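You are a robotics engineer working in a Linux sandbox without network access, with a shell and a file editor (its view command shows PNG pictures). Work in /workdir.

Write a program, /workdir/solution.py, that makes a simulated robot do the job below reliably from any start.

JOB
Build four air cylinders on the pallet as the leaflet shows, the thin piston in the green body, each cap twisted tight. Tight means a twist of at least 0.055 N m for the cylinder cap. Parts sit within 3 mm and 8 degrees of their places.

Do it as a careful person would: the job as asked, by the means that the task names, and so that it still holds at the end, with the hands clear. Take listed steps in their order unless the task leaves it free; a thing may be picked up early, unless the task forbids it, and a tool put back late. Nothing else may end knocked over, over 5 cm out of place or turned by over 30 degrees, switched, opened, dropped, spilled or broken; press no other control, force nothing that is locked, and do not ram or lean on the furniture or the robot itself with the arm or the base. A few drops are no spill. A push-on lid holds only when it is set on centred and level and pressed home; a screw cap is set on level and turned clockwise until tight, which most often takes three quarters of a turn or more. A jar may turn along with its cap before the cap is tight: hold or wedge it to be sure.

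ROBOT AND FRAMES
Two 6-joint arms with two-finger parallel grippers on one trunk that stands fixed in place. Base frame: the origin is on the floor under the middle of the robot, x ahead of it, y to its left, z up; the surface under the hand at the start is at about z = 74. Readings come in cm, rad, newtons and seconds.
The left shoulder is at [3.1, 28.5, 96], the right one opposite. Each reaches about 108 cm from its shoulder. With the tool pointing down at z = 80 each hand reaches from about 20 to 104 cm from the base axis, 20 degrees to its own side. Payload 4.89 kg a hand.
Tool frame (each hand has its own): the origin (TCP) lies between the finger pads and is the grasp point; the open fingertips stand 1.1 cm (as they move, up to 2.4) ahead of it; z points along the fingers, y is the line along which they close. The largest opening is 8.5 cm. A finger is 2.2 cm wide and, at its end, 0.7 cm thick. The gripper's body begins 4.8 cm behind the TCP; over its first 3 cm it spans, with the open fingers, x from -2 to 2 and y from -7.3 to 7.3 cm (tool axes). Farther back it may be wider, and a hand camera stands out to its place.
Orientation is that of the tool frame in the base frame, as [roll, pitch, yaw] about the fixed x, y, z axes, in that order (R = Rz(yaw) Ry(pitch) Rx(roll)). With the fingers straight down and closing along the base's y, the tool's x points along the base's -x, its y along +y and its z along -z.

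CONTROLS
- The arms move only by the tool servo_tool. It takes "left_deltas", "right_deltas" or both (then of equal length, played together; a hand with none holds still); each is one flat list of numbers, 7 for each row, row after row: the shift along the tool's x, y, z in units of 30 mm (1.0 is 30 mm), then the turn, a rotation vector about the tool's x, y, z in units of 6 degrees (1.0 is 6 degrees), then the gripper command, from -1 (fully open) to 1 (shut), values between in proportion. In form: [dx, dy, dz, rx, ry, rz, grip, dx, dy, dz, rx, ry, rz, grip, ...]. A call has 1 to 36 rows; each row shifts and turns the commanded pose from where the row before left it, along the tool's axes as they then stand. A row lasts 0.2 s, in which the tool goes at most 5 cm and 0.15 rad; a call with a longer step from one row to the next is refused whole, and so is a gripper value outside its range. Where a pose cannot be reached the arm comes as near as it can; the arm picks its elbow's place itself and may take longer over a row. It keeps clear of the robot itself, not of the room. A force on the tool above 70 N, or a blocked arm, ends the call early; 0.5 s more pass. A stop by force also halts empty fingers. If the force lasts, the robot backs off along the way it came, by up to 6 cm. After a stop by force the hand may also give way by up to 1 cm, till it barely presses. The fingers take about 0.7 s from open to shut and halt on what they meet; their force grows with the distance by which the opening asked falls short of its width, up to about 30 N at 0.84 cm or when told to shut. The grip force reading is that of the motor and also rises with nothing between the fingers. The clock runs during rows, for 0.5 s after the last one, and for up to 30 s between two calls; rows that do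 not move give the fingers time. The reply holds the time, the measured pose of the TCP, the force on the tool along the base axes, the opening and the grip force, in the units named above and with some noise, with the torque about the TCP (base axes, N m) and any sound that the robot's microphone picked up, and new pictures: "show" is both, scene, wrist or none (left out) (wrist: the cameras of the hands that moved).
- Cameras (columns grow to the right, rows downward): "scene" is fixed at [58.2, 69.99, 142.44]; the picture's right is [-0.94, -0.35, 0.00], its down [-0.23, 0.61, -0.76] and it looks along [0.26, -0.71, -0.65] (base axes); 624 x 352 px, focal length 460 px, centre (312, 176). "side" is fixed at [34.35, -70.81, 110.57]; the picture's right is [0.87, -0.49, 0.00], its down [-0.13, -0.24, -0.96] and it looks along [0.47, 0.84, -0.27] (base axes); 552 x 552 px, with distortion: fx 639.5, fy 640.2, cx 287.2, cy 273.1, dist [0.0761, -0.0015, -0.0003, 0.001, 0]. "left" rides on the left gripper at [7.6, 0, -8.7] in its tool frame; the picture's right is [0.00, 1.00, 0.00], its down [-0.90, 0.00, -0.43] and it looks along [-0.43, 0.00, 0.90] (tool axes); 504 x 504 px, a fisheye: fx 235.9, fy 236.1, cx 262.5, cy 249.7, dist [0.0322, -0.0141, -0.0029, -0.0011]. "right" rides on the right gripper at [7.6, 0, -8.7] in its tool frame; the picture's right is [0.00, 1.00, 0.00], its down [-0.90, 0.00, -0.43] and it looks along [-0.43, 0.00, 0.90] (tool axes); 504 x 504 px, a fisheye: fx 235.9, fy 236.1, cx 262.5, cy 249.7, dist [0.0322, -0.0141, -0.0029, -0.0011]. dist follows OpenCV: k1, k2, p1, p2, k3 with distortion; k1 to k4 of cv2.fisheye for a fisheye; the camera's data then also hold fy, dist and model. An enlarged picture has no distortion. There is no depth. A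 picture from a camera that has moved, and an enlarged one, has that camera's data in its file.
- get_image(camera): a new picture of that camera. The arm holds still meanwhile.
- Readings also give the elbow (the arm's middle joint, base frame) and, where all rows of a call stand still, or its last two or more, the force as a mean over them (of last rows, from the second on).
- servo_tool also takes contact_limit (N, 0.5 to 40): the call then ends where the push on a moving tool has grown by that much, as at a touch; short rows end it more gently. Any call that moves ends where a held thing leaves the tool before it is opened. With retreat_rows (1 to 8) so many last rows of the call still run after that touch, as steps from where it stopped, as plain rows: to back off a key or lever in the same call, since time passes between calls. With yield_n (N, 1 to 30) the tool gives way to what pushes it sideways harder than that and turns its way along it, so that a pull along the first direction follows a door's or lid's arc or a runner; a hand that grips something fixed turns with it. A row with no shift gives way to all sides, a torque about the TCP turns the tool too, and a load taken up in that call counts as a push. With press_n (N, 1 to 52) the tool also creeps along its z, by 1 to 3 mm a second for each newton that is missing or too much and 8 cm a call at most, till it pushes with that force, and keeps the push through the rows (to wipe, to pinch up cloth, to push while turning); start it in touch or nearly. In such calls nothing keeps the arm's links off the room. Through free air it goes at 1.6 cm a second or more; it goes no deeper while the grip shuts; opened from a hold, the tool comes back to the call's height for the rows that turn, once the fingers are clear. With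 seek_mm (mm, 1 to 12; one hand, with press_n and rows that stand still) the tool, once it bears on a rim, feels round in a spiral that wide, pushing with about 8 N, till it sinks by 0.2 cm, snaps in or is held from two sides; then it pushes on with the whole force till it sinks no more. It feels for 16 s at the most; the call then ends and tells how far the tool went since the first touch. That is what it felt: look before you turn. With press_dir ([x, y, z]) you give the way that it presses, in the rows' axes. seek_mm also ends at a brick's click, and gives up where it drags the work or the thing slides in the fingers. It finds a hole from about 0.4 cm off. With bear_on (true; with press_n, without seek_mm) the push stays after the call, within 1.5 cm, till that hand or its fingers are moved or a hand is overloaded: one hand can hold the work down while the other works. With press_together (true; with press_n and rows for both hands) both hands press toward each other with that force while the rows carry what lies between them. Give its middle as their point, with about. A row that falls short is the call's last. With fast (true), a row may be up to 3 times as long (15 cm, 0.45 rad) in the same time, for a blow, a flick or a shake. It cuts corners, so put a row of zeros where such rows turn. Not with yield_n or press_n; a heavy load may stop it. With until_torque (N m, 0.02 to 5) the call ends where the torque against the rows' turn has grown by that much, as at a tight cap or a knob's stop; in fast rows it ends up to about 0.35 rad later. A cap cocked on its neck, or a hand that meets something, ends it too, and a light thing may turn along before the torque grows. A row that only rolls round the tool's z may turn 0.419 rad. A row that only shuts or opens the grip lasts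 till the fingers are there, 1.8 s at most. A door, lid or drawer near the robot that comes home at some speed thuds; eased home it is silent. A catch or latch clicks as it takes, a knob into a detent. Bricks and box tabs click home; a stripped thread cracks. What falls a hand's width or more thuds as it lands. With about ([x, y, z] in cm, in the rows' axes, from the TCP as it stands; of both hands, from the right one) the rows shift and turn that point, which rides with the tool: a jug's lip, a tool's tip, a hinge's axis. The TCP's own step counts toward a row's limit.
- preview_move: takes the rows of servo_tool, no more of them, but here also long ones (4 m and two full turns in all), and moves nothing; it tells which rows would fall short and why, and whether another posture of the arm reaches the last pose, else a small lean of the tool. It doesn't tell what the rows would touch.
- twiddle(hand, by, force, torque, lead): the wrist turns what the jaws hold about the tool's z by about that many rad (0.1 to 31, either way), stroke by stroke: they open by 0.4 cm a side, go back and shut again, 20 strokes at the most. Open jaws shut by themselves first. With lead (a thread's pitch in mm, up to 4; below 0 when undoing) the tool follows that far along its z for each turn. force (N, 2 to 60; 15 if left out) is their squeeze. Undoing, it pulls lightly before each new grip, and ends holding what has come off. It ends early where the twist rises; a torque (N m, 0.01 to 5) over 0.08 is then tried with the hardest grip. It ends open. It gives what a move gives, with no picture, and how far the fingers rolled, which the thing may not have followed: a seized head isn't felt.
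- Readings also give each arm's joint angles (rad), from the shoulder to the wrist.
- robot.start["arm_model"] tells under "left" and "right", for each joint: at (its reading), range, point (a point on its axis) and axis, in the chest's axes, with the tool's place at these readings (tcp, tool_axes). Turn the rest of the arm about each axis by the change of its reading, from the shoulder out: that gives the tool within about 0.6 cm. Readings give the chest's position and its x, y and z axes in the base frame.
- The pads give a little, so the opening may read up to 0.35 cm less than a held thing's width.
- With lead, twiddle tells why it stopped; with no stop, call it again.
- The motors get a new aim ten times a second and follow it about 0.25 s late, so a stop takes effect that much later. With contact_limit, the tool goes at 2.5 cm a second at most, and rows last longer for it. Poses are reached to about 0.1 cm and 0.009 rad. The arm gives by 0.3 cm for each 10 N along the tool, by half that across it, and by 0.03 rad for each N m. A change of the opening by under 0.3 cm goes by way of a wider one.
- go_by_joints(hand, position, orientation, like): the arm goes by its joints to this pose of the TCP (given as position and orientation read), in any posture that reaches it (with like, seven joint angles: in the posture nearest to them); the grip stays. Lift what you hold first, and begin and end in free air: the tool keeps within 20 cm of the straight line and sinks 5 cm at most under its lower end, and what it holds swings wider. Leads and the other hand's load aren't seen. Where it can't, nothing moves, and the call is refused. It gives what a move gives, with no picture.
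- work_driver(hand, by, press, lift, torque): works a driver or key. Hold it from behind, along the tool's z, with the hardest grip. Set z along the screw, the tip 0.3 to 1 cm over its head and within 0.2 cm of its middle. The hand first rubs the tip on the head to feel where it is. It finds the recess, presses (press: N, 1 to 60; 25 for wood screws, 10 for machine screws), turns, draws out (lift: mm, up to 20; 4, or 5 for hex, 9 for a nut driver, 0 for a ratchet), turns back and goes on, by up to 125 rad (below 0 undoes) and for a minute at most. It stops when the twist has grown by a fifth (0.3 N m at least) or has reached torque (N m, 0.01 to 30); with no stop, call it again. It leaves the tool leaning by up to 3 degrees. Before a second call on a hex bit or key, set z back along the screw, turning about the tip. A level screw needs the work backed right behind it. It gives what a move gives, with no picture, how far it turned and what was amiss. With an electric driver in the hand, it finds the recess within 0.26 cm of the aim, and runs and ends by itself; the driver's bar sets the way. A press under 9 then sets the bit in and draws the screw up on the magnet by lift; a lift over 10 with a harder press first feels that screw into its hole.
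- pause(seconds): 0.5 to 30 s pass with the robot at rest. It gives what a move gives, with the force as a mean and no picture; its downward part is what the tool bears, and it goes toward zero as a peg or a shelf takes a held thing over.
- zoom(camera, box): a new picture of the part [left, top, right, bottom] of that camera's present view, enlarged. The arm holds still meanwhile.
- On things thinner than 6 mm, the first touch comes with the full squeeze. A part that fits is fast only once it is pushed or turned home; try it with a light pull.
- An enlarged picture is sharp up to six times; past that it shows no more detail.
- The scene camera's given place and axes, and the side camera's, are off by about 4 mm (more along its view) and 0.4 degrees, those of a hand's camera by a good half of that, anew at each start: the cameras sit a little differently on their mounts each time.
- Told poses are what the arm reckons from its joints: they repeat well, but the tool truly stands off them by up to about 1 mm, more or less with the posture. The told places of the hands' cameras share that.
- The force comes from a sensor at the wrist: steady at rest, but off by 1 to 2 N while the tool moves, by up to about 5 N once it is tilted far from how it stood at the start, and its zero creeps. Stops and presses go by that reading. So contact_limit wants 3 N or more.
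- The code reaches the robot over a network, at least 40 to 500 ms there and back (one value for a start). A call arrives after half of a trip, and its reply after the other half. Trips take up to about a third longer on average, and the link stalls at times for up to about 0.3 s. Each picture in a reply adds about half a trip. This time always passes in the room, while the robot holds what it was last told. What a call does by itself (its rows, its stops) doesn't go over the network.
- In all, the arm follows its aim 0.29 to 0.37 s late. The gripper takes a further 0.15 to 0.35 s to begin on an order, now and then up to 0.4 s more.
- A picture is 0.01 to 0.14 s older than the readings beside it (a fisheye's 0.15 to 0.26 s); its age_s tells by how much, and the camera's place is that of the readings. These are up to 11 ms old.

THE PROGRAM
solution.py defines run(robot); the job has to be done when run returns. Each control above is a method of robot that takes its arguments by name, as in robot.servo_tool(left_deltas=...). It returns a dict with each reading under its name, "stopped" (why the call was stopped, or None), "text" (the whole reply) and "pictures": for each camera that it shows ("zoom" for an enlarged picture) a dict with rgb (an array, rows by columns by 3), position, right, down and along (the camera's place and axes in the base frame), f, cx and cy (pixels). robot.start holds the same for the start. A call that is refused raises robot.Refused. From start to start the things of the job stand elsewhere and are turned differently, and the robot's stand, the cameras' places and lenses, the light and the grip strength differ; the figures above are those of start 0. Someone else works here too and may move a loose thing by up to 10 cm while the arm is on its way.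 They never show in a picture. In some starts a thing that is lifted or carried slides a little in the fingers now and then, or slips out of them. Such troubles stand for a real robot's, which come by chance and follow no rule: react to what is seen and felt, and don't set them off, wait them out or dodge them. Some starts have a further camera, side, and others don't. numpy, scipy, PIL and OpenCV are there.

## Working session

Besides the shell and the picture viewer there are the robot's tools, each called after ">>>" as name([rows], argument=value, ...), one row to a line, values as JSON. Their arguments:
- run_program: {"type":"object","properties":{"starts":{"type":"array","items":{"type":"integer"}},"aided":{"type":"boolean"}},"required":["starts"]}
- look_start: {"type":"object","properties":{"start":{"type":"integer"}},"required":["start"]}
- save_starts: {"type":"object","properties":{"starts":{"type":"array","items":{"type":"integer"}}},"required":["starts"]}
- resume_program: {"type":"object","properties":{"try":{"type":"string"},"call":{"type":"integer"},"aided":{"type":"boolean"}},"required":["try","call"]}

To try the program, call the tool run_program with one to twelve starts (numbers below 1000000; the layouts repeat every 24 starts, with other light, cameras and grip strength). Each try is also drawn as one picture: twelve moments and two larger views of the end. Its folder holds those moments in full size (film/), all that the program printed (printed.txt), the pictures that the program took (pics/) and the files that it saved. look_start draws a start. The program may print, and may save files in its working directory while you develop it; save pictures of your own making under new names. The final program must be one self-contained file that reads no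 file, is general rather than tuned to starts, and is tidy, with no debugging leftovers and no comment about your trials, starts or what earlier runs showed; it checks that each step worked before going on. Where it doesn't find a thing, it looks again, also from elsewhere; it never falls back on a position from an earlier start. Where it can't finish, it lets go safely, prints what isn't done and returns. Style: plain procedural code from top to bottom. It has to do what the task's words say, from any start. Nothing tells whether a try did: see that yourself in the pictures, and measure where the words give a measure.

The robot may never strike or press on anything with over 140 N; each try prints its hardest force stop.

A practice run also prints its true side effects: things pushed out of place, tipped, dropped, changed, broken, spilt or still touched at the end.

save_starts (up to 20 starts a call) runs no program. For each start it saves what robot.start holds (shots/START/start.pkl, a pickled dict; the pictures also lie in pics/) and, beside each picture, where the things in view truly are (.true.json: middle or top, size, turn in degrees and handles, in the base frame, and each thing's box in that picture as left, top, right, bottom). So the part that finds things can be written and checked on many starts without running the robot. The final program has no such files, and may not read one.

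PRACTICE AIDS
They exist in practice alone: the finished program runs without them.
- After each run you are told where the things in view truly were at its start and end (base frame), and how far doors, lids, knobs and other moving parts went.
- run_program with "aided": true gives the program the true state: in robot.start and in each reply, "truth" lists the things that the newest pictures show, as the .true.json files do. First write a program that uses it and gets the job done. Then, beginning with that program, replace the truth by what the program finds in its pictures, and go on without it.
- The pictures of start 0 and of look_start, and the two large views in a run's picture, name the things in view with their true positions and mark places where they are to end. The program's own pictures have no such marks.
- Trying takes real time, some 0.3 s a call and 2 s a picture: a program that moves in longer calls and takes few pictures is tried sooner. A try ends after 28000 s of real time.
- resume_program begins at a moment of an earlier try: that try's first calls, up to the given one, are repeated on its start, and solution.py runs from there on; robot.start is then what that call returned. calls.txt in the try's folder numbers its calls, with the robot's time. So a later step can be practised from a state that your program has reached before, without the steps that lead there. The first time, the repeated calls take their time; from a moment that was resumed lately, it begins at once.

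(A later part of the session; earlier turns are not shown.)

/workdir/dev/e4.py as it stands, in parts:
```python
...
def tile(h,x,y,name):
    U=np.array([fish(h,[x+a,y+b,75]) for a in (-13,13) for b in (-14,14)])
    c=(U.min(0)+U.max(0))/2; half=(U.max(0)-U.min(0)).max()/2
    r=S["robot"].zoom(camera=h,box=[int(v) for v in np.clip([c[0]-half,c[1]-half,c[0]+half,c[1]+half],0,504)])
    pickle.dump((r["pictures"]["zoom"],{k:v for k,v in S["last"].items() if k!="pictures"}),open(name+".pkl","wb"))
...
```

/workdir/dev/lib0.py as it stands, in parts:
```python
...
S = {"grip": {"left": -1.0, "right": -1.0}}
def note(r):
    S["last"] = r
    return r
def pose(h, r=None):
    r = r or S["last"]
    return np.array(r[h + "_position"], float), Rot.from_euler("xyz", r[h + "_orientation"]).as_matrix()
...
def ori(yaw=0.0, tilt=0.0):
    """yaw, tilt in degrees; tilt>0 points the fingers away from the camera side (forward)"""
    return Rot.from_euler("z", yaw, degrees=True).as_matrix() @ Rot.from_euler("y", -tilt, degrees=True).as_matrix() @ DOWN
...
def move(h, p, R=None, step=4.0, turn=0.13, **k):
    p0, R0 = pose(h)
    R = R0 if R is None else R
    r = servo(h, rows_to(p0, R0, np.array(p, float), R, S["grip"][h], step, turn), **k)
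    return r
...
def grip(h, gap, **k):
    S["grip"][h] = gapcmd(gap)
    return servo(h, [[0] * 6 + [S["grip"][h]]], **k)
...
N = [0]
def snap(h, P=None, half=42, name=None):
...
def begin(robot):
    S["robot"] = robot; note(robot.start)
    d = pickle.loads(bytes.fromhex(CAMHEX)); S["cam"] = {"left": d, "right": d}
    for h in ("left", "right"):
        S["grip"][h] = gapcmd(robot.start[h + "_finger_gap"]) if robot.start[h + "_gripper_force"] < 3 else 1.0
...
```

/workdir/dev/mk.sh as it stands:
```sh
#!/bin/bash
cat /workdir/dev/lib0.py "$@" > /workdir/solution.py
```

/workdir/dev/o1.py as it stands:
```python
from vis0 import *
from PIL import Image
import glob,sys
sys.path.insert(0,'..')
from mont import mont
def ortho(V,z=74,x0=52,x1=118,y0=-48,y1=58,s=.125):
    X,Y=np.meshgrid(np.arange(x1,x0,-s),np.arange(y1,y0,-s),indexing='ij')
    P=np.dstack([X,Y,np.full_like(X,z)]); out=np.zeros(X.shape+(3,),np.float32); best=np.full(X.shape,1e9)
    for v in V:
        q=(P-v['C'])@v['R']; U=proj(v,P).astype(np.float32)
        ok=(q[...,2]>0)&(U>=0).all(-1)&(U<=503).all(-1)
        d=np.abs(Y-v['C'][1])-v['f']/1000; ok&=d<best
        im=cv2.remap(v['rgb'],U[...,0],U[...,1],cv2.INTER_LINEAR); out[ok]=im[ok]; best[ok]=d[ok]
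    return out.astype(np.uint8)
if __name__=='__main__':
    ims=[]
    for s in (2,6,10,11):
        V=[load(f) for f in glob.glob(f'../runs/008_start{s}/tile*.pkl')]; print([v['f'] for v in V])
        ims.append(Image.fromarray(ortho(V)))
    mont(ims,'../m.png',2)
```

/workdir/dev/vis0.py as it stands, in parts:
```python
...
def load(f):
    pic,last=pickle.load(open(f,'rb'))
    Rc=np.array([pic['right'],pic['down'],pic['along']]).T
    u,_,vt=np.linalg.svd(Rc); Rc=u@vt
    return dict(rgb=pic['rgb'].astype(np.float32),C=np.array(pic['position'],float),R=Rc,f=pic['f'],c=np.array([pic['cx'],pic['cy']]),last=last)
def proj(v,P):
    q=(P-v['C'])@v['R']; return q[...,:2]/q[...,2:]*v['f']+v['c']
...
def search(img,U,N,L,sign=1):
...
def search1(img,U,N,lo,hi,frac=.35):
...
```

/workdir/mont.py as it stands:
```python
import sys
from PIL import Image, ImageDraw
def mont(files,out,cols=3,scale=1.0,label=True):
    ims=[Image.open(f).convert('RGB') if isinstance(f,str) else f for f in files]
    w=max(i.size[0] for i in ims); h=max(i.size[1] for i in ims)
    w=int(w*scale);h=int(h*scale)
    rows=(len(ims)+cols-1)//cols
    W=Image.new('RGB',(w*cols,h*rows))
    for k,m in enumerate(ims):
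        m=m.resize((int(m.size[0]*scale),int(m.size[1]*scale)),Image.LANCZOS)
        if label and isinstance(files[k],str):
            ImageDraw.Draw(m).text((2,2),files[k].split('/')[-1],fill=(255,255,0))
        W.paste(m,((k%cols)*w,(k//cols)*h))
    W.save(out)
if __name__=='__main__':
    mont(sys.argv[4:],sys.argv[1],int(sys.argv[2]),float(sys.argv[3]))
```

View /workdir/m.png

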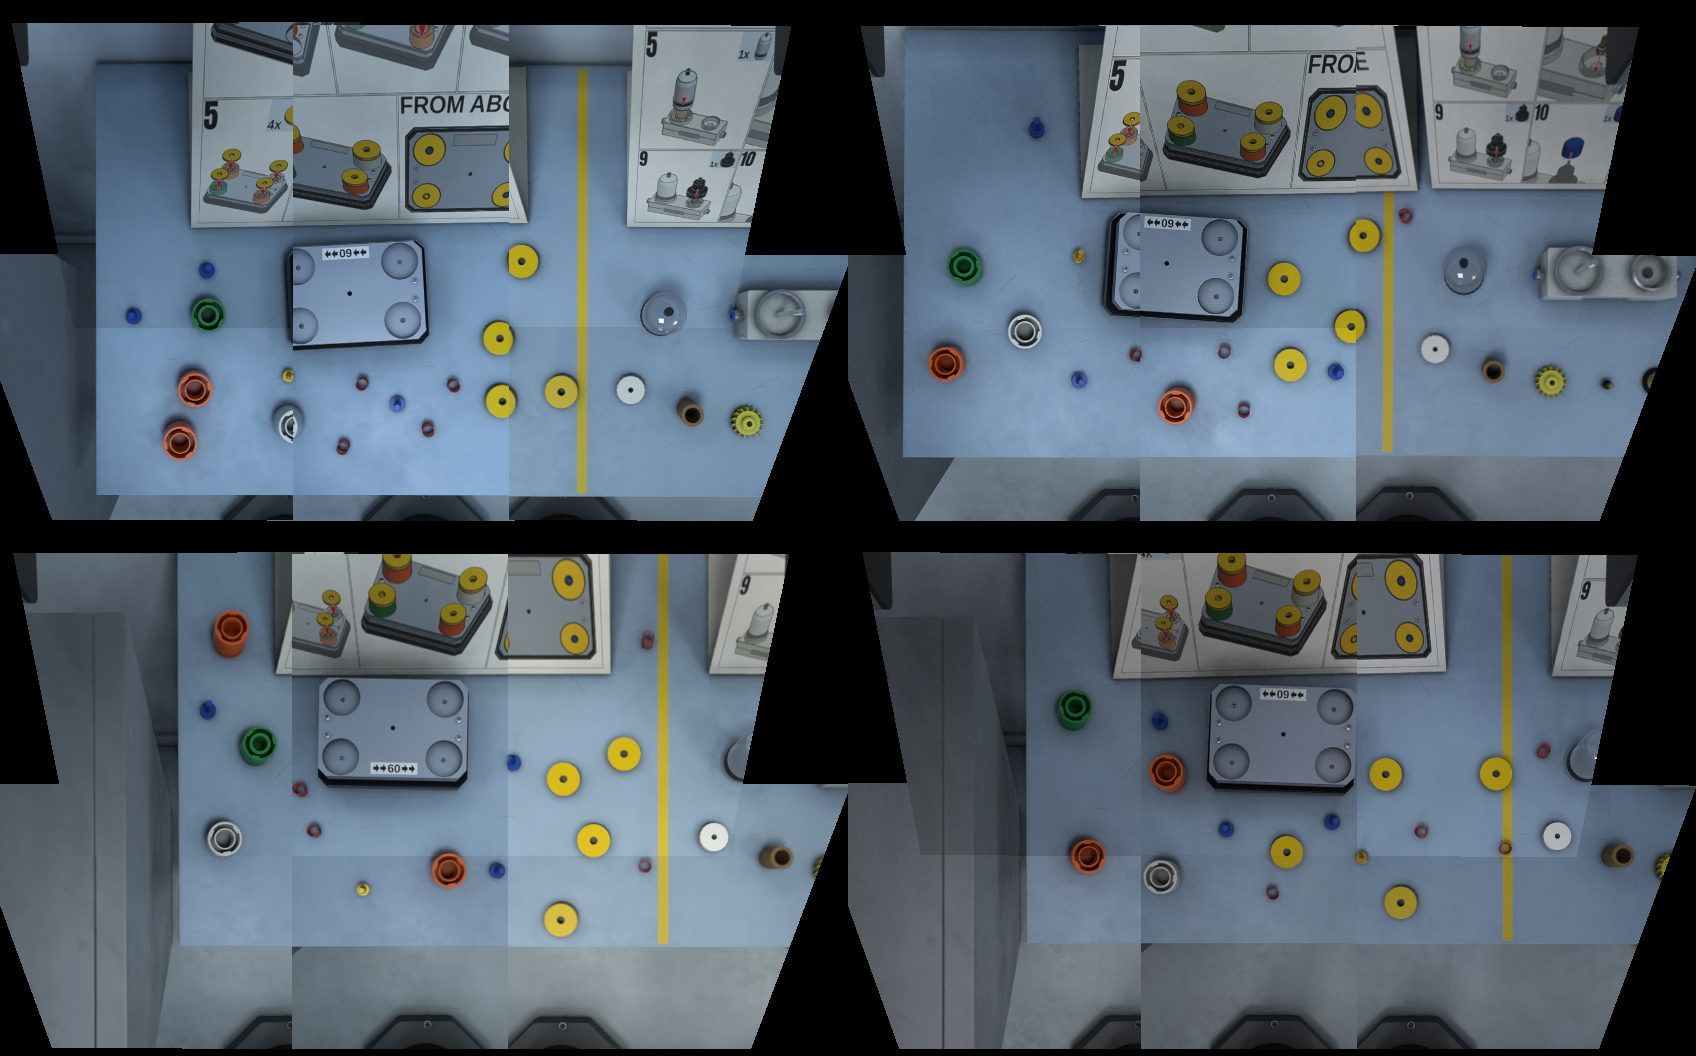

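```bash
cd /workdir
cd dev; cat > c2.py <<'E'
from vis0 import *
def cal(v,x):
    w=dict(v); w['C']=v['C']+v['R']@x[:3]; w['R']=v['R']@Rot.from_rotvec(x[3:6]).as_matrix(); return w
def plane(v,U,z):
    d=np.c_[(U-v['c'])/v['f'],np.ones(len(U))]@v['R'].T; return v['C']+d*((z-v['C'][2])/d[:,2:])
def rollcal(D,h,n=10):
    V=[load(D+'/roll_%s_%d.pkl'%(h,i)) for i in range(n)]; data=[]
    for v in V:
        r,g,b=v['rgb'].transpose(2,0,1); y=cv2.GaussianBlur((r+g)/2-b,(0,0),.7)
        m=(y>10).astype(np.uint8); cs,_=cv2.findContours(m,cv2.RETR_EXTERNAL,cv2.CHAIN_APPROX_NONE); c=max(cs,key=cv2.contourArea)[:,0].astype(float)
        c=gaussian_filter1d(c,4,axis=0,mode='wrap'); T=np.gradient(c,axis=0); T/=np.linalg.norm(T,axis=1)[:,None]; N=np.c_[-T[:,1],T[:,0]]
        if ((c-c.mean(0))*N).sum()<0: N=-N
        data.append(search1(y,c[::6],N[::6],-30,5)[0])
    res=lambda v,U,P:(np.hypot(*(plane(v,U,P[2])-P)[:,:2].T)-2.0)*80
    P0=plane(V[1],data[1],74.75).mean(0)
    # each view has its own small pose jitter
    def f(x): return np.concatenate([res(cal(V[i],x),data[i],x[6:9]+x[9+3*i:12+3*i]) for i in range(n)]+[x[9:]*8])
    r=least_squares(f,np.r_[np.zeros(6),P0,np.zeros(3*n)],loss='soft_l1',f_scale=.3,x_scale=[1,1,1,.05,.05,.05]+[1]*(3+3*n)); x=r.x
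    print(D,h,x[:3],np.degrees(x[3:6]),x[6:9],np.median(abs(r.fun)).round(2),'jit',x[9:].reshape(-1,3).std(0))
    return x[:9]
if __name__=='__main__':
    out={}
    for s in (2,6,10,11):
        for h in ('left','right'): out[s,h]=rollcal(f'../runs/008_start{s}',h)
    pickle.dump(out,open('rollcal.pkl','wb'))
E
python3 c2.py; cd ..; python3 - <<'E'
import pickle
from PIL import Image
from mont import mont
fs=["runs/008_start%d/%s.pkl"%(s,n) for s,n in ((10,'wide_35'),(10,'wide_8'),(10,'wide_-19'),(2,'fing_left_8'),(10,'fing_left_5'),(11,'fing_right_2'))]
mont([Image.fromarray(pickle.load(open(f,'rb'))[0]['rgb']) for f in fs],'m.png',3,1.25)
E
```

```text
../runs/008_start2 left [-0.167 -0.112  0.051] [0.079 0.099 0.047] [67.977 -4.494 74.914] 0.1 jit [0.012 0.012 0.021]
../runs/008_start2 right [ 0.102 -0.017  0.184] [ 0.024 -0.024 -0.072] [67.96  -4.597 74.81 ] 0.1 jit [0.01  0.013 0.015]
../runs/008_start6 left [ 0.048 -0.045 -0.037] [-0.245 -0.142 -0.236] [72.567  2.743 74.732] 0.1 jit [0.011 0.009 0.012]
../runs/008_start6 right [-0.158  0.113 -0.211] [-0.086  0.233 -0.192] [72.611  2.768 74.791] 0.1 jit [0.012 0.012 0.019]
../runs/008_start10 left [ 0.126 -0.009  0.207] [-0.053 -0.076  0.398] [ 69.39  -12.054  74.906] 0.11 jit [0.014 0.017 0.022]
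../runs/008_start10 right [ 0.235 -0.21   0.553] [-0.091  0.023  0.035] [ 69.443 -11.976  74.731] 0.11 jit [0.007 0.012 0.024]
../runs/008_start11 left [ 0.041  0.043 -0.428] [-0.189  0.191  0.137] [ 71.36  -11.196  74.879] 0.11 jit [0.013 0.018 0.027]
../runs/008_start11 right [-0.133 -0.063 -0.291] [-0.248 -0.007  0.093] [ 71.251 -11.23   74.775] 0.1 jit [0.004 0.006 0.012]
```

View /workdir/m.png

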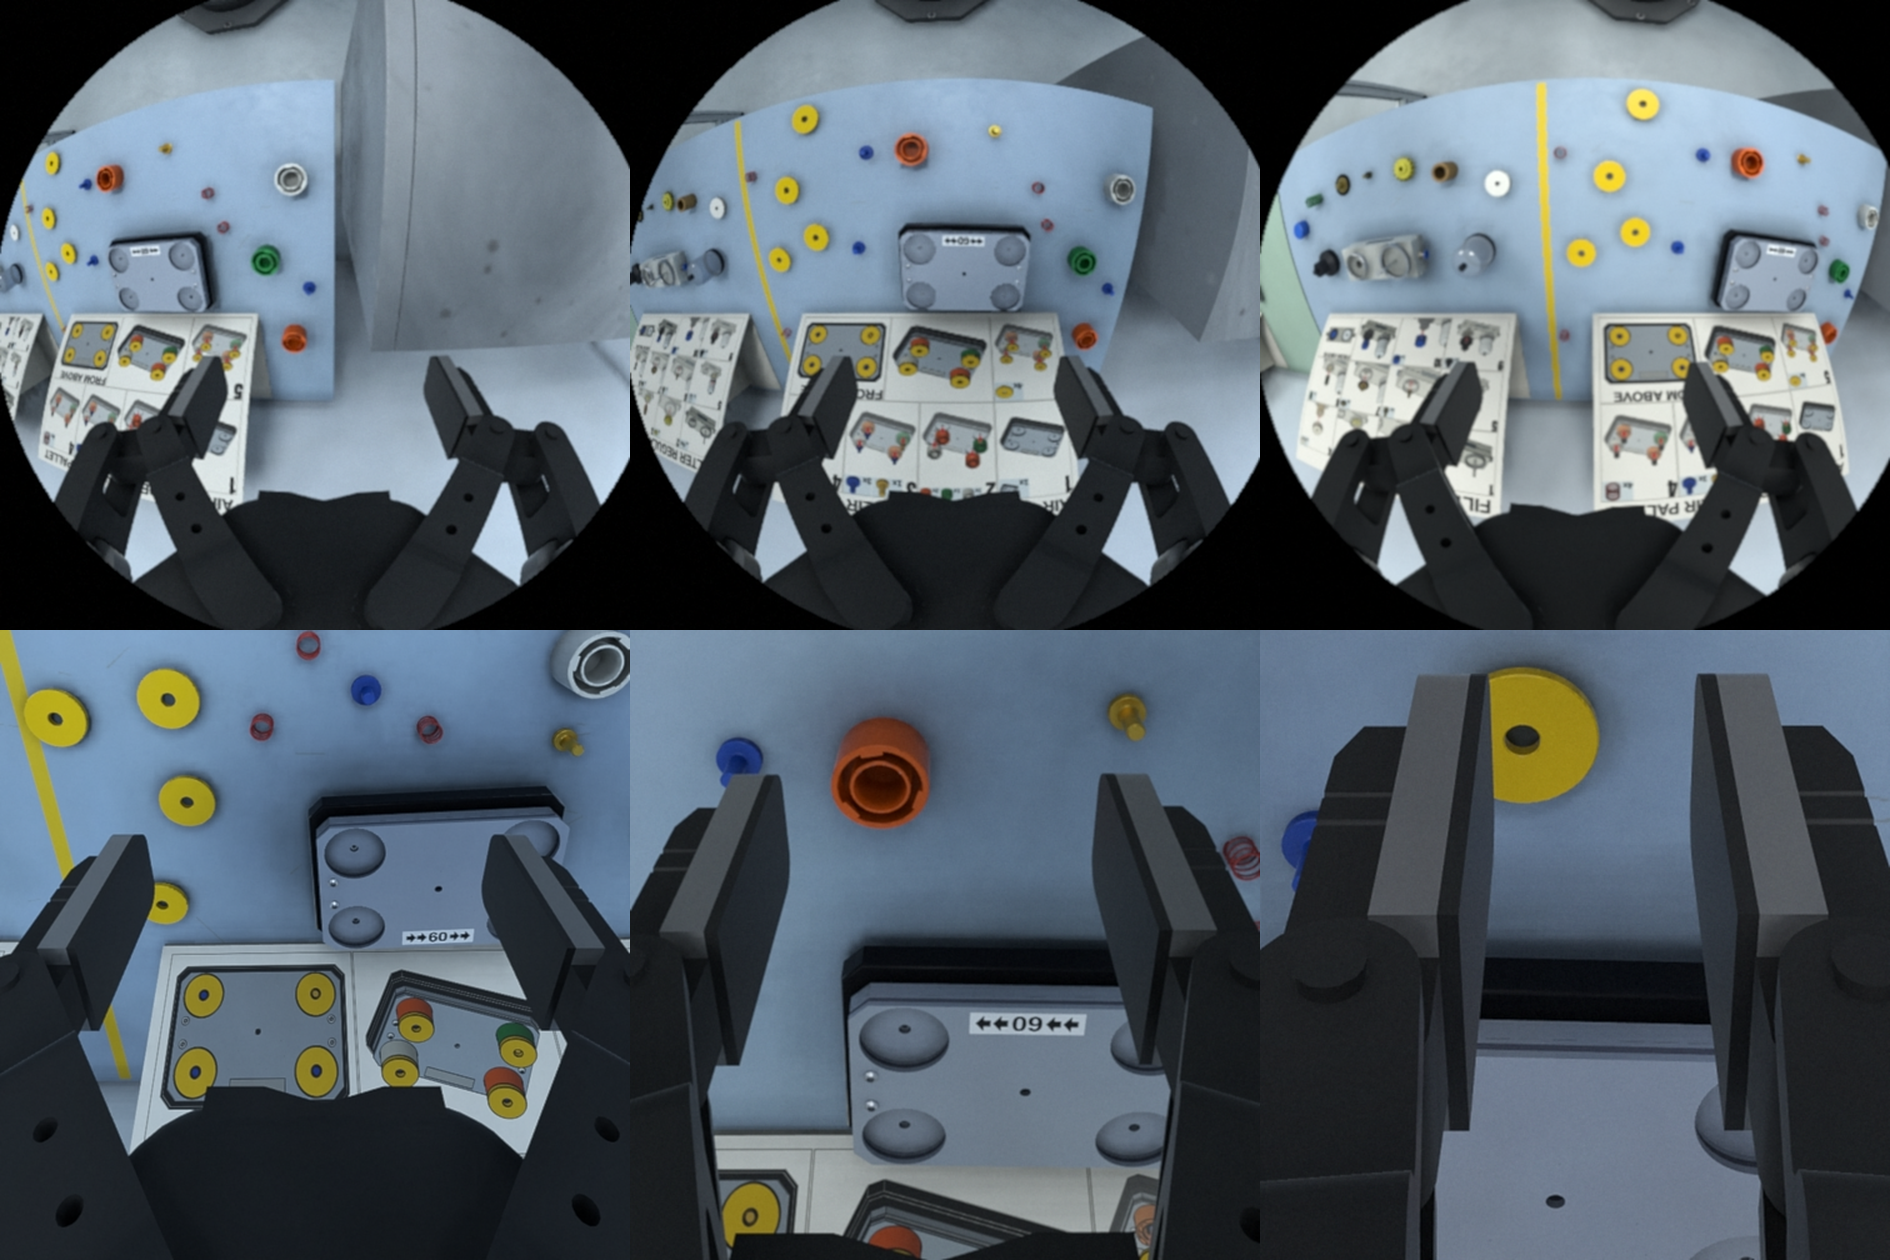

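```bash
cd /workdir/dev; cat > t1.py <<'E'
import pickle,numpy as np,cv2
np.set_printoptions(precision=1,suppress=True)
def ray(p,u):
    x=(np.array(u,float)-[p['cx'],p['cy']])/p['f']
    if p.get('model')=='fisheye': x=cv2.fisheye.undistortPoints(x[None,None],np.eye(3),np.array(p['dist']))[0,0]
    elif p.get('model')=='radial': x=cv2.undistortPoints(x[None,None],np.eye(3),np.array(p['dist']))[0,0]
    d=x[0]*p['right']+x[1]*p['down']+p['along']; return p['position'],d/np.linalg.norm(d)
def tri(*rs):
    A=sum(np.eye(3)-np.outer(d,d) for c,d in rs); b=sum((np.eye(3)-np.outer(d,d))@c for c,d in rs); return np.linalg.solve(A,b)
def onz(r,z): return r[0]+r[1]*(z-r[0][2])/r[1][2]
L=lambda n:pickle.load(open('../runs/008_start10/%s.pkl'%n,'rb'))[0]
a,b,c=L('wide_35'),L('wide_8'),L('wide_-19')
k=1.25
P=tri(ray(a,(370/k,351/k)),ray(b,(570/k,342/k))); print('cab far top',P)
print('cab top edge',onz(ray(a,(385/k,60/k)),P[2]),onz(ray(a,(385/k,200/k)),P[2]), 'near corner',onz(ray(c,(585/k,88/k)),P[2]))
print('table left edge',onz(ray(a,(333/k,200/k)),74),onz(ray(a,(333/k,400/k)),74))
print('leaf bl',tri(ray(a,(258/k,314/k)),ray(b,(427/k,314/k))),'br',tri(ray(b,(158/k,314/k)),ray(c,(333/k,314/k))),'leaf2',onz(ray(c,(254/k,314/k)),74))
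s=pickle.load(open('../shots/0/start.pkl','rb'))['pictures']
print('top left',tri(ray(s['scene'],(115,121)),ray(s['side'],(392,152))),'bl',onz(ray(s['scene'],(213,249)),74),'br',onz(ray(s['scene'],(299,133)),74), tri(ray(s['scene'],(299,133)),ray(s['side'],(497,392))))
print('cab near corner',tri(ray(s['side'],(0,224)),ray(s['left'],(310,146))))
print('dome top',tri(ray(b,((705-630+6)/k,266/k)),ray(c,(204/k,268/k))))
E
python3 t1.py
cat > f1.py <<'E'
from vis0 import *
from c2 import cal
RC=pickle.load(open('rollcal.pkl','rb'))
def tool(last,h): return np.array(last[h+'_position']),Rot.from_euler('xyz',last[h+'_orientation']).as_matrix()
for (s,h),x in RC.items():
    v=load(f'../runs/008_start{s}/fing_{h}_5.pkl'); p,R=tool(v['last'],h)
    print(s,h,R.T@(v['C']-p),np.degrees(Rot.from_matrix(R.T@v['R']@np.array([[0,1,0],[-1,0,0],[0,0,1]])).as_rotvec()),[load(f'../runs/008_start{s}/fing_{h}_{g}.pkl')['last'][h+'_finger_gap'] for g in (8,5,2)])
from PIL import Image
ims=[]
for g,gap in ((8,8.5),(5,5.04),(2,2.03)):
    s,h=10,'left'; v=load(f'../runs/008_start{s}/fing_{h}_{g}.pkl'); p,R=tool(v['last'],h); v=cal(v,RC[s,h])
    Y,Z=np.meshgrid(np.arange(gap/2-.5,gap/2+1.5,.005),np.arange(3,-3,-.005))
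    for x in (1.1,-1.1):
        U=proj(v,p+np.dstack([np.full_like(Y,x),Y,Z])@R.T).astype(np.float32)
        im=np.clip(cv2.remap(v['rgb'],U[...,0],U[...,1],cv2.INTER_CUBIC)*1.5,0,255).astype(np.uint8)
        im[::100,::4]=(255,0,0); im[::4,::100]=(255,0,0); ims.append(im)
Image.fromarray(np.hstack(ims)).resize((1800,900)).save('../m.png')
E
python3 f1.py
```

```text
cab far top [94.4 39.2 90.5]
cab top edge [68.1 39.2 90.5] [79.5 39.5 90.5] near corner [65.1  5.6 90.5]
table left edge [82.1 35.5 74. ] [119.6  35.8  74. ]
leaf bl [99.3 23.8 75. ] br [ 97.1 -18.3  78.8] leaf2 [ 99.9 -30.9  74. ]
top left [109.5  22.9 100.2] bl [96.1 22.4 74. ] br [ 94.7 -18.9  74. ] [ 94.5 -18.9  73.9]
cab near corner [44.2 22.4 93.2]
dome top [ 90.7 -37.8  74. ]
2 left [ 7.538 -0.007 -8.815] [  0.045 -25.559   0.034] [8.5, 5.03, 2.03]
2 right [ 7.59 -0.09 -8.72] [  0.13  -25.563  -0.001] [8.5, 5.03, 2.03]
6 left [ 7.61  -0.001 -8.79 ] [  0.043 -25.422  -0.007] [8.5, 5.04, 2.03]
6 right [ 7.576  0.052 -8.728] [ -0.018 -25.393  -0.014] [8.5, 5.04, 2.03]
10 left [ 7.624 -0.019 -8.782] [  0.023 -25.44   -0.108] [8.52, 5.04, 2.04]
10 right [ 7.567  0.051 -8.715] [  0.034 -25.411  -0.096] [8.52, 5.04, 2.04]
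11 left [ 7.527 -0.042 -8.847] [ -0.045 -25.386   0.065] [8.52, 5.04, 2.04]
11 right [ 7.62  -0.034 -8.74 ] [ -0.044 -25.379   0.068] [8.52, 5.04, 2.04]
```

View /workdir/m.png

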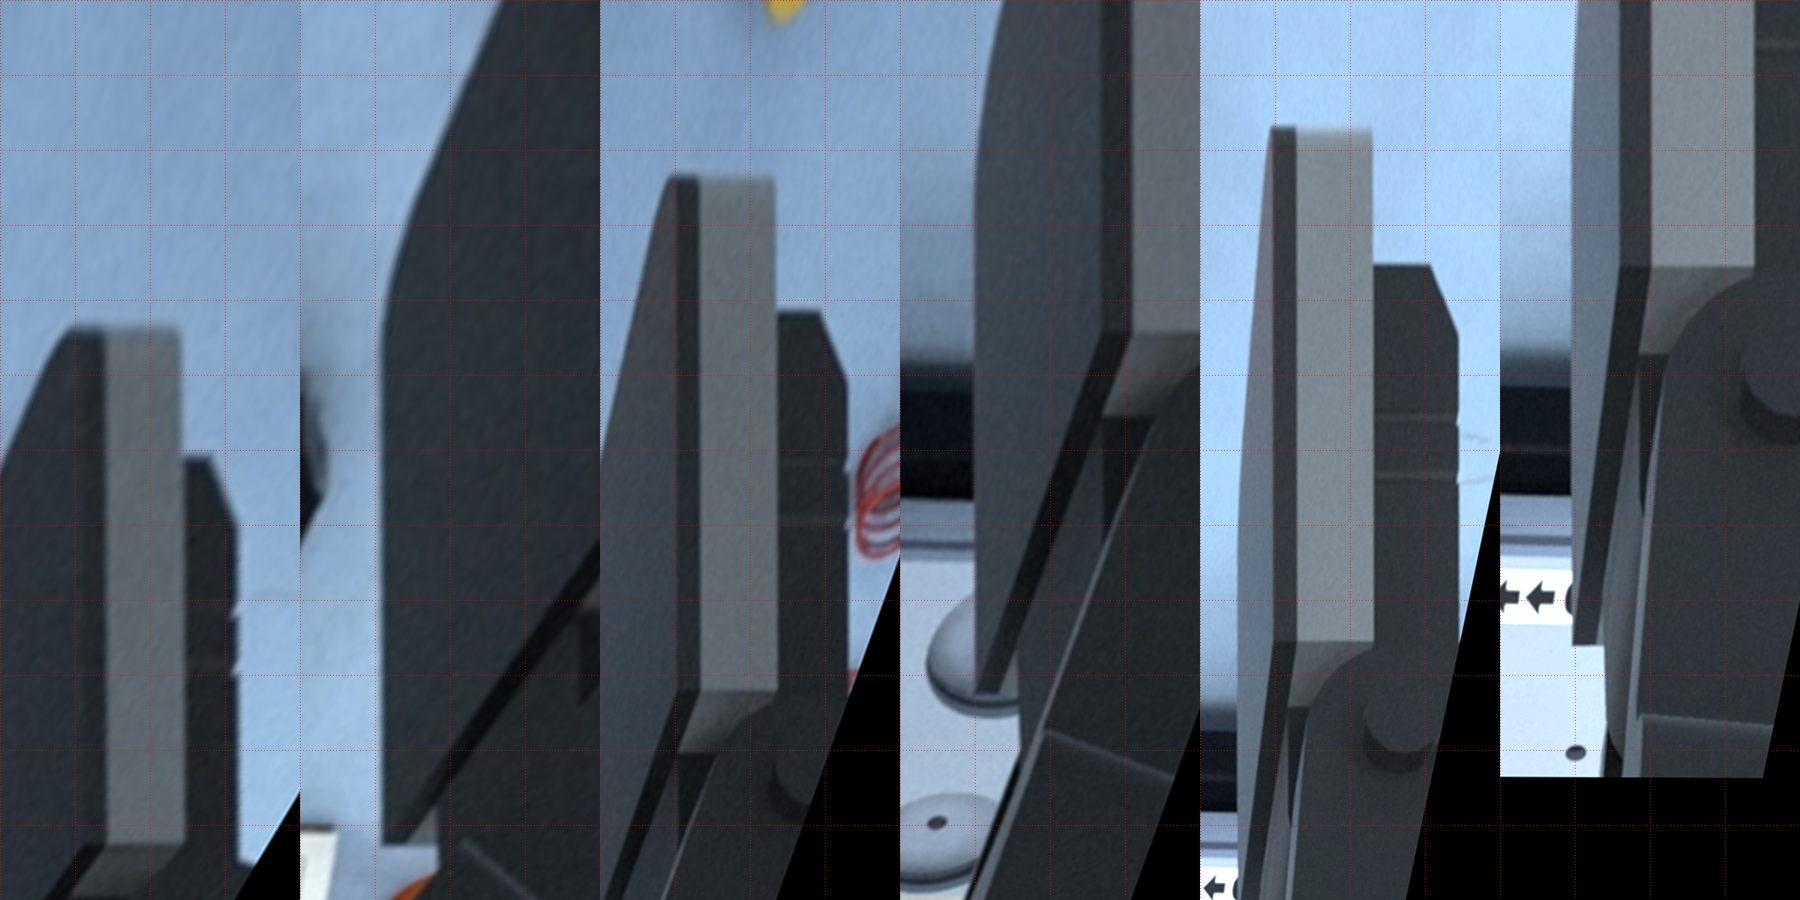

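```bash
cd /workdir
cd dev; cat > f2.py <<'E'
from vis0 import *
from c2 import cal
RC=pickle.load(open('rollcal.pkl','rb'))
def tool(last,h): return np.array(last[h+'_position']),Rot.from_euler('xyz',last[h+'_orientation']).as_matrix()
for s,h in ((2,'left'),(11,'right')):
    for n in ['roll_%s_%d'%(h,i) for i in (0,2,3,5,8)]+['fing_%s_8'%h]:
        v=load(f'../runs/008_start{s}/{n}.pkl'); p,R=tool(v['last'],h); print(s,n,R.T@(v['C']-p),np.degrees(Rot.from_matrix(R.T@v['R']@np.array([[0,1,0],[-1,0,0],[0,0,1]])).as_rotvec()))
GS=(8,5,2)
def model(m,gi,gap):
    base=m[gi]; y0=gap/2+m[3+gi]; sl=m[6+gi]; w1,w2,tip,xw=m[9:13]
    P=[];N=[];K=[]
    for s in (-1,1):
        def add(x,y,z,n,k):
            x,y,z=np.broadcast_arrays(x,y,z); P.append(np.c_[x,s*(y0+y+sl*(z-2)),base+z]); N.append(np.tile(np.array(n)*[1,s,1],(len(x),1))); K.append(np.full(len(x),k))
        add(xw,w1,np.linspace(.2,3,20),[0,-1,0],0)
        add(xw,w2,np.linspace(.2,2.3,20),[0,1,0],1)
        add(-xw,0,np.linspace(.3,3,20),[0,1,0],2)
        add(xw,np.linspace(.25,.6,8),0,[0,0,-1],3)
        add(xw,np.linspace(.05,.6,10),tip,[0,0,-1],4)
    return np.vstack(P),np.vstack(N),np.concatenate(K)
m0=np.array([-2.63,-1.6,-1.27,.04,0,0,0,0,0,.16,.68,3.43,1.1])
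DATA={}
for (s,h),x in RC.items():
    DATA[s,h]=[]
    for gi,g in enumerate(GS):
        v=load(f'../runs/008_start{s}/fing_{h}_{g}.pkl'); p,R=tool(v['last'],h)
        v['C']=R.T@(v['C']-p); v['R']=R.T@v['R']; v['gap']=(8.51,5.035,2.035)[gi]; v['g']=v['rgb'].mean(2); DATA[s,h].append(v)
def measure(v,x,m,gi,L):
    w=cal(v,x); P,N,K=model(m,gi,v['gap']); U=proj(w,P)
    T=np.cross(N,[1,0,0]); t=proj(w,P+.01*T)-U; n=np.c_[-t[:,1],t[:,0]]; n/=np.linalg.norm(n,axis=1)[:,None]
    n*=np.sign(((proj(w,P+.01*N)-U)*n).sum(1))[:,None]
    Q,b=search(v['g'],U,n,L); return Q,n,np.clip(b/4,0,1)
def res(v,x,m,gi,M): return ((proj(cal(v,x),model(m,gi,v['gap'])[0])-M[0])*M[1]).sum(1)*M[2]
X={k:v[:6].copy() for k,v in RC.items()}; m=m0.copy(); keys=list(X)
for L in (12,6,3,3):
    MS={k:[measure(DATA[k][gi],X[k],m,gi,L) for gi in range(3)] for k in keys}
    def f(z):
        m=z[:13]; out=[]
        for i,k in enumerate(keys):
            x=z[13+6*i:19+6*i]; out+=[res(DATA[k][gi],x,m,gi,MS[k][gi]) for gi in range(3)]+[(x-RC[k][:6])*[1,1,1,20,20,20]*2]
        return np.concatenate(out)
    r=least_squares(f,np.r_[m,np.concatenate([X[k] for k in keys])],loss='soft_l1',f_scale=.3,x_scale='jac',max_nfev=30); m=r.x[:13]
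    for i,k in enumerate(keys): X[k]=r.x[13+6*i:19+6*i]
    print(L,m,np.median(abs(r.fun)))
for k in keys:
    v=DATA[k][1]; a,b=cal(v,X[k]),cal(v,RC[k]); P=np.array([0,0,4.]); 
    print(k,'dpos',a['C']-b['C'],'drot',np.degrees(X[k][3:]-RC[k][3:6]),'d at tip+2',a['C']+a['R']@b['R'].T@(P-b['C'])-P)
pickle.dump((m,X),open('fingcal.pkl','wb'))
E
python3 f2.py
```

```text
2 roll_left_0 [ 7.566  0.06  -8.807] [  0.023 -25.543  -0.04 ]
2 roll_left_2 [ 7.567 -0.064 -8.835] [  0.043 -25.385  -0.046]
2 roll_left_3 [ 7.559 -0.058 -8.84 ] [  0.01  -25.505  -0.033]
2 roll_left_5 [ 7.5    0.007 -8.86 ] [  0.062 -25.473  -0.04 ]
2 roll_left_8 [ 7.46   0.01  -8.823] [  0.023 -25.492   0.048]
2 fing_left_8 [ 7.528 -0.006 -8.815] [  0.011 -25.552   0.004]
11 roll_right_0 [ 7.562 -0.085 -8.72 ] [  0.029 -25.431   0.035]
11 roll_right_2 [ 7.64   0.05  -8.745] [ -0.159 -25.533   0.108]
11 roll_right_3 [ 7.665  0.03  -8.735] [ -0.134 -25.532   0.089]
11 roll_right_5 [ 7.645 -0.053 -8.729] [ -0.056 -25.464   0.068]
11 roll_right_8 [ 7.636 -0.05  -8.759] [ -0.068 -25.417   0.14 ]
11 fing_right_8 [ 7.62  -0.034 -8.74 ] [ -0.044 -25.385   0.068]
12 [-2.383 -1.332 -0.996  0.175  0.097  0.038  0.007  0.004  0.002  0.167  0.693  3.572  1.131] 0.1613188783159777
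6 [-2.358 -1.302 -0.965  0.178  0.101  0.04   0.01   0.006  0.003  0.168  0.694  3.598  1.13 ] 0.14615171144837918
3 [-2.381 -1.329 -0.993  0.166  0.094  0.037  0.01   0.006  0.003  0.167  0.691  3.582  1.128] 0.13539155696968197
3 [-2.38  -1.328 -0.992  0.167  0.094  0.037  0.01   0.006  0.003  0.167  0.691  3.583  1.128] 0.13602862723036022
(2, 'left') dpos [0.139 0.016 0.057] drot [ 1.137  0.04  -0.127] d at tip+2 [0.393 0.029 0.206]
(2, 'right') dpos [ 0.112  0.086 -0.04 ] drot [ 1.014  0.187 -0.144] d at tip+2 [0.335 0.137 0.092]
(6, 'left') dpos [ 0.027 -0.037 -0.006] drot [ 1.09   0.142 -0.043] d at tip+2 [0.272 0.    0.138]
(6, 'right') dpos [ 0.109 -0.069 -0.035] drot [ 0.774  0.011 -0.017] d at tip+2 [ 0.285 -0.066  0.066]
(10, 'left') dpos [0.001 0.017 0.023] drot [ 1.094  0.096 -0.066] d at tip+2 [0.242 0.043 0.165]
(10, 'right') dpos [ 0.123 -0.043 -0.055] drot [ 0.83   0.092 -0.008] d at tip+2 [ 0.299 -0.02   0.053]
(11, 'left') dpos [0.139 0.018 0.094] drot [ 0.826  0.054 -0.036] d at tip+2 [0.33  0.033 0.203]
(11, 'right') dpos [ 0.079  0.015 -0.03 ] drot [ 0.754  0.028 -0.098] d at tip+2 [0.251 0.025 0.072]
```

```bash
cd /workdir/dev; cat >> vis0.py <<'E'
CAMP=np.array([7.6,0,-8.7]); _a=np.radians(25.46); CAMR=np.array([[0,-np.cos(_a),-np.sin(_a)],[1,0,0],[0,-np.sin(_a),np.cos(_a)]])
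def tool(last,h): return np.array(last[h+'_position']),Rot.from_euler('xyz',last[h+'_orientation']).as_matrix()
def loadt(f,h):
    v=load(f); p,R=tool(v['last'],h); v['C']=p+R@CAMP; v['R']=R@CAMR; return v
E
sed -i "s/V=\[load(D+'\/roll_%s_%d.pkl'%(h,i))/V=[loadt(D+'\/roll_%s_%d.pkl'%(h,i),h)/; s/rollcal.pkl/rollcal_t.pkl/" c2.py; python3 c2.py; python3 - <<'E'
from vis0 import *
for s,h in ((2,'left'),(11,'right')):
    for n in ['roll_%s_%d'%(h,i) for i in range(10)]+['fing_%s_8'%h,'wide_35' if h=='left' else 'wide_-19']:
        v=load(f'../runs/008_start{s}/{n}.pkl'); p,R=tool(v['last'],h); print(s,n,v['C']-(p+R@CAMP),np.degrees(Rot.from_matrix(v['R']@(R@CAMR).T).as_rotvec()))
E
```

```text
../runs/008_start2 left [-0.138 -0.102  0.074] [0.037 0.017 0.127] [67.908 -4.471 74.766] 0.1 jit [0.011 0.01  0.023]
../runs/008_start2 right [0.12  0.    0.189] [-0.029 -0.043 -0.128] [67.954 -4.491 74.792] 0.1 jit [0.01  0.006 0.02 ]
../runs/008_start6 left [ 0.048 -0.005 -0.029] [-0.23  -0.153 -0.22 ] [72.626  2.761 74.635] 0.1 jit [0.01  0.009 0.009]
../runs/008_start6 right [-0.182  0.167 -0.22 ] [-0.091  0.284 -0.293] [72.647  2.69  74.799] 0.1 jit [0.01  0.017 0.018]
../runs/008_start10 left [0.123 0.043 0.215] [-0.013 -0.032  0.251] [ 69.456 -12.035  74.829] 0.1 jit [0.012 0.014 0.019]
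../runs/008_start10 right [ 0.269 -0.145  0.511] [-0.078 -0.038  0.065] [ 69.475 -12.017  74.781] 0.1 jit [0.013 0.014 0.017]
../runs/008_start11 left [ 0.007  0.095 -0.394] [-0.156  0.273  0.136] [ 71.363 -11.183  74.751] 0.1 jit [0.008 0.009 0.015]
../runs/008_start11 right [-0.133 -0.011 -0.287] [-0.216 -0.015  0.268] [ 71.34  -11.191  74.761] 0.1 jit [0.013 0.011 0.018]
2 roll_left_0 [ 0.068 -0.011  0.107] [-0.089  0.     0.034]
2 roll_left_1 [ 0.075 -0.021  0.13 ] [-0.038 -0.085  0.097]
2 roll_left_2 [0.071 0.01  0.135] [-0.088 -0.023  0.035]
2 roll_left_3 [0.069 0.018 0.14 ] [ 0.036 -0.031  0.03 ]
2 roll_left_4 [ 0.081 -0.041  0.135] [-0.059 -0.041  0.03 ]
2 roll_left_5 [0.1   0.006 0.16 ] [-0.068 -0.013  0.025]
2 roll_left_6 [ 0.063 -0.034  0.105] [-0.063 -0.121 -0.001]
2 roll_left_7 [ 0.111 -0.003  0.123] [-0.072 -0.02   0.039]
2 roll_left_8 [0.09  0.01  0.163] [ 0.007 -0.032 -0.053]
2 roll_left_9 [ 0.078 -0.004  0.124] [-0.028 -0.051  0.028]
2 fing_left_8 [ 0.073 -0.006  0.115] [-0.01  -0.092 -0.006]
2 wide_35 [ 0.099 -0.01   0.147] [-0.059 -0.002  0.039]
11 roll_right_0 [-0.067 -0.064  0.02 ] [ 0.02   0.029 -0.04 ]
11 roll_right_1 [-0.015 -0.063  0.03 ] [ 0.045  0.042 -0.026]
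11 roll_right_2 [-0.06  -0.021  0.045] [ 0.129  0.142 -0.07 ]
11 roll_right_3 [-0.05  -0.051  0.035] [ 0.119  0.115 -0.057]
11 roll_right_4 [-0.03  -0.084  0.017] [ 0.049  0.101 -0.054]
11 roll_right_5 [-0.045 -0.053  0.03 ] [ 0.069 -0.005 -0.054]
11 roll_right_6 [-0.016 -0.049  0.017] [ 0.068  0.074 -0.018]
11 roll_right_7 [-0.016 -0.059  0.068] [ 0.051  0.112 -0.024]
11 roll_right_8 [-0.054 -0.05   0.043] [ 0.131  0.043 -0.081]
11 roll_right_9 [-0.035 -0.084  0.017] [0.15  0.064 0.005]
11 fing_right_8 [-0.02  -0.034  0.04 ] [ 0.058  0.075 -0.056]
11 wide_-19 [-0.031 -0.058  0.055] [ 0.096  0.135 -0.049]
```

```bash
cd /workdir/dev; python3 - <<'E'
s=open('f2.py').read()
s=s.replace("rollcal.pkl","rollcal_t.pkl")
i=s.index("for s,h in ((2"); j=s.index("GS=")
s=s[:i]+s[j:]
s=s.replace("v['C']=R.T@(v['C']-p); v['R']=R.T@v['R'];","v['C']=CAMP; v['R']=CAMR;")
s=s.replace("        return np.concatenate(out)","        out.append(np.mean([z[13+6*i:19+6*i]-RC[k][:6] for i,k in enumerate(keys)],0)*[1,1,1,20,20,20]*3000)\n        return np.concatenate(out)")
s=s.replace("[1,1,1,20,20,20]*2]","[1,1,1,20,20,20]*.01]")
open('f2.py','w').write(s)
E
python3 f2.py
```

```text
12 [-2.61  -1.608 -1.289  0.026  0.006  0.001 -0.001 -0.     0.     0.159  0.666  3.384  1.095] 0.16756781624103428
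6 [-2.61  -1.607 -1.289  0.026  0.006  0.001 -0.001 -0.     0.     0.159  0.666  3.382  1.095] 0.16435013829411882
3 [-2.609 -1.607 -1.288  0.027  0.006  0.001 -0.001 -0.     0.     0.159  0.666  3.381  1.095] 0.15702489235888129
3 [-2.609 -1.607 -1.288  0.027  0.006  0.001 -0.001 -0.     0.     0.159  0.666  3.381  1.095] 0.15653249910442574
(2, 'left') dpos [-0.026 -0.008 -0.025] drot [ 0.151  0.045 -0.172] d at tip+2 [ 0.008  0.008 -0.005]
(2, 'right') dpos [ 0.006 -0.012 -0.011] drot [ 0.011  0.017 -0.078] d at tip+2 [ 0.008 -0.005 -0.009]
(6, 'left') dpos [-0.025 -0.018 -0.031] drot [ 0.118  0.027 -0.015] d at tip+2 [ 0.001 -0.011 -0.015]
(6, 'right') dpos [0.016 0.025 0.022] drot [-0.072 -0.071  0.12 ] d at tip+2 [-0.     0.004  0.013]
(10, 'left') dpos [-0.033 -0.01  -0.   ] drot [ 0.116  0.048 -0.064] d at tip+2 [-0.008  0.004  0.015]
(10, 'right') dpos [ 0.018 -0.014  0.035] drot [-0.136  0.046 -0.085] d at tip+2 [-0.011 -0.001  0.017]
(11, 'left') dpos [0.013 0.033 0.001] drot [-0.057 -0.101  0.094] d at tip+2 [-0.     0.004 -0.007]
(11, 'right') dpos [0.031 0.004 0.009] drot [-0.131 -0.009 -0.147] d at tip+2 [ 0.002  0.005 -0.008]
```

```bash
cd /workdir
cat > dev/e5.py <<'E'
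def run(robot):
    begin(robot); h="left"
    S["cam"][h]=robot.start["pictures"][h]
    move(h,[58,25,104],ori())
    for g in (8.5,5,2):
        grip(h,g); note(robot.pause(seconds=0.5)); p,R=pose(h)
        snap(h,p+R@[0,0,0],{8.5:115,5:80,2:50}[g],"fing_%s_%d"%(h,g))
    grip(h,8.5)
    def find(name,P):
        T=robot.get_image(camera=h)["truth"]
        return min([np.array(t["centre"]) for t in T if name in t["name"]],key=lambda c:np.linalg.norm(c[:2]-P))
    def views(P,tag,half):
        for i,(d,tilt) in enumerate([((0,0,6),0),((7.6,0,5),0),((-2,0,5),50)]):
            R=ori(0,tilt); move(h,P+d,R); note(robot.pause(seconds=0.5)); snap(h,P,half,"%s_%d"%(tag,i))
        move(h,P+[0,0,10],ori())
    for name,P,tag,half in (("wide piston",(67.4,8.3),"wp",30),("thin piston",(71,22.1),"tp",30),("spring",(64.4,4.6),"sp",30),("narrow",(78.3,32.1),"green",40),("wide-bore",(65.3,22),"silver",40),("wide-bore",(69.5,33.7),"orange",40)):
        move(h,[P[0],P[1],84],ori()); note(robot.pause(seconds=3))
        views(find(name,np.array(P)),tag,half)
    move(h,[75,13.6,90],ori())
    for i,(p,t) in enumerate((([84,13.6,90],0),([80,13.6,88],0),([76,13.6,88],15))):
        move(h,p,ori(0,t)); note(robot.pause(seconds=0.5)); snap(h,[80.6,13.6,78.1],105,"pal_%d"%i)
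        snap(h,[77,19.4,78.1],35,"pock_%d"%i)
    move(h,[82,19.4,84],ori(0,0)); note(robot.pause(seconds=0.5)); snap(h,[77,19.4,78.1],40,"pock_3")
E
dev/mk.sh dev/e5.py
```

```text
(no output)
```

>>> run_program(starts=[2], aided=true)

```text
start 2: the program ran to its end; ended at 118 s after 105 calls; force stops 0; side effects: none; picture: runs/009_start2/film.png
truly, at the start (base frame, cm): assembly pallet middle [80.6, 13.6, 76.0], turned 3.0 degrees; wide-bore cylinder body middle [69.5, 33.7, 75.2], turned 104.0 degrees; wide piston middle [83.9, 32.2, 75.0], turned 144.0 degrees; coil spring middle [64.4, 4.6, 74.7], turned -112.0 degrees; narrow-bore cylinder body middle [78.3, 32.1, 75.1], turned -61.0 degrees; thin piston middle [71.0, 22.1, 75.0], turned -83.0 degrees; coil spring middle [70.0, 12.6, 74.7], turned -34.0 degrees; wide-bore cylinder body middle [65.3, 22.0, 75.2], turned -36.0 degrees; wide piston middle [78.3, 41.2, 75.0], turned 141.0 degrees; coil spring middle [69.8, 1.5, 74.7], turned -129.0 degrees; wide-bore cylinder body middle [63.3, 35.5, 75.2], turned -82.0 degrees; wide piston middle [67.4, 8.3, 75.0], turned 108.0 degrees; coil spring middle [62.3, 14.9, 74.7], turned 66.0 degrees; cylinder cap middle [67.9, -4.4, 74.4], turned -3.0 degrees; cylinder cap middle [85.1, -7.2, 74.4], turned 101.0 degrees; cylinder cap middle [75.6, -4.1, 74.4], turned -94.0 degrees
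truly, at the end (base frame, cm): assembly pallet middle [80.6, 13.6, 76.0], turned 3.0 degrees; wide-bore cylinder body middle [69.5, 33.7, 75.2], turned 104.0 degrees; wide piston middle [83.9, 32.2, 75.0], turned 144.0 degrees; coil spring middle [64.4, 4.6, 74.7], turned -112.0 degrees; narrow-bore cylinder body middle [78.3, 32.1, 75.1], turned -61.0 degrees; thin piston middle [71.0, 22.1, 75.0], turned -83.0 degrees; coil spring middle [70.0, 12.6, 74.7], turned -34.0 degrees; wide-bore cylinder body middle [65.3, 22.0, 75.2], turned -36.0 degrees; wide piston middle [78.3, 41.2, 75.0], turned 141.0 degrees; coil spring middle [69.8, 1.5, 74.7], turned -129.0 degrees; wide-bore cylinder body middle [63.3, 35.5, 75.2], turned -82.0 degrees; wide piston middle [67.4, 8.3, 75.0], turned 108.0 degrees; coil spring middle [62.3, 14.9, 74.7], turned 66.0 degrees; cylinder cap middle [67.9, -4.4, 74.4], turned -3.0 degrees; cylinder cap middle [85.1, -7.2, 74.4], turned 101.0 degrees; cylinder cap middle [75.6, -4.1, 74.4], turned -94.0 degrees
STOP stopped in row 7 (left hand): the arm was blocked; the commanded pose is now the measured one
STOP stopped in row 7 (left hand): the arm was blocked; the commanded pose is now the measured one
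```

```bash
cd /workdir; D=$(ls -d runs/* | tail -1); python3 - <<E
import pickle
from PIL import Image
from mont import mont
fs=["$D/%s_%d.pkl"%(n,i) for i in range(3) for n in ('wp','tp','sp','silver')]
mont([Image.fromarray(pickle.load(open(f,'rb'))[0]['rgb']) for f in fs],'m.png',4,0.9)
E
```

```text
(no output)
```

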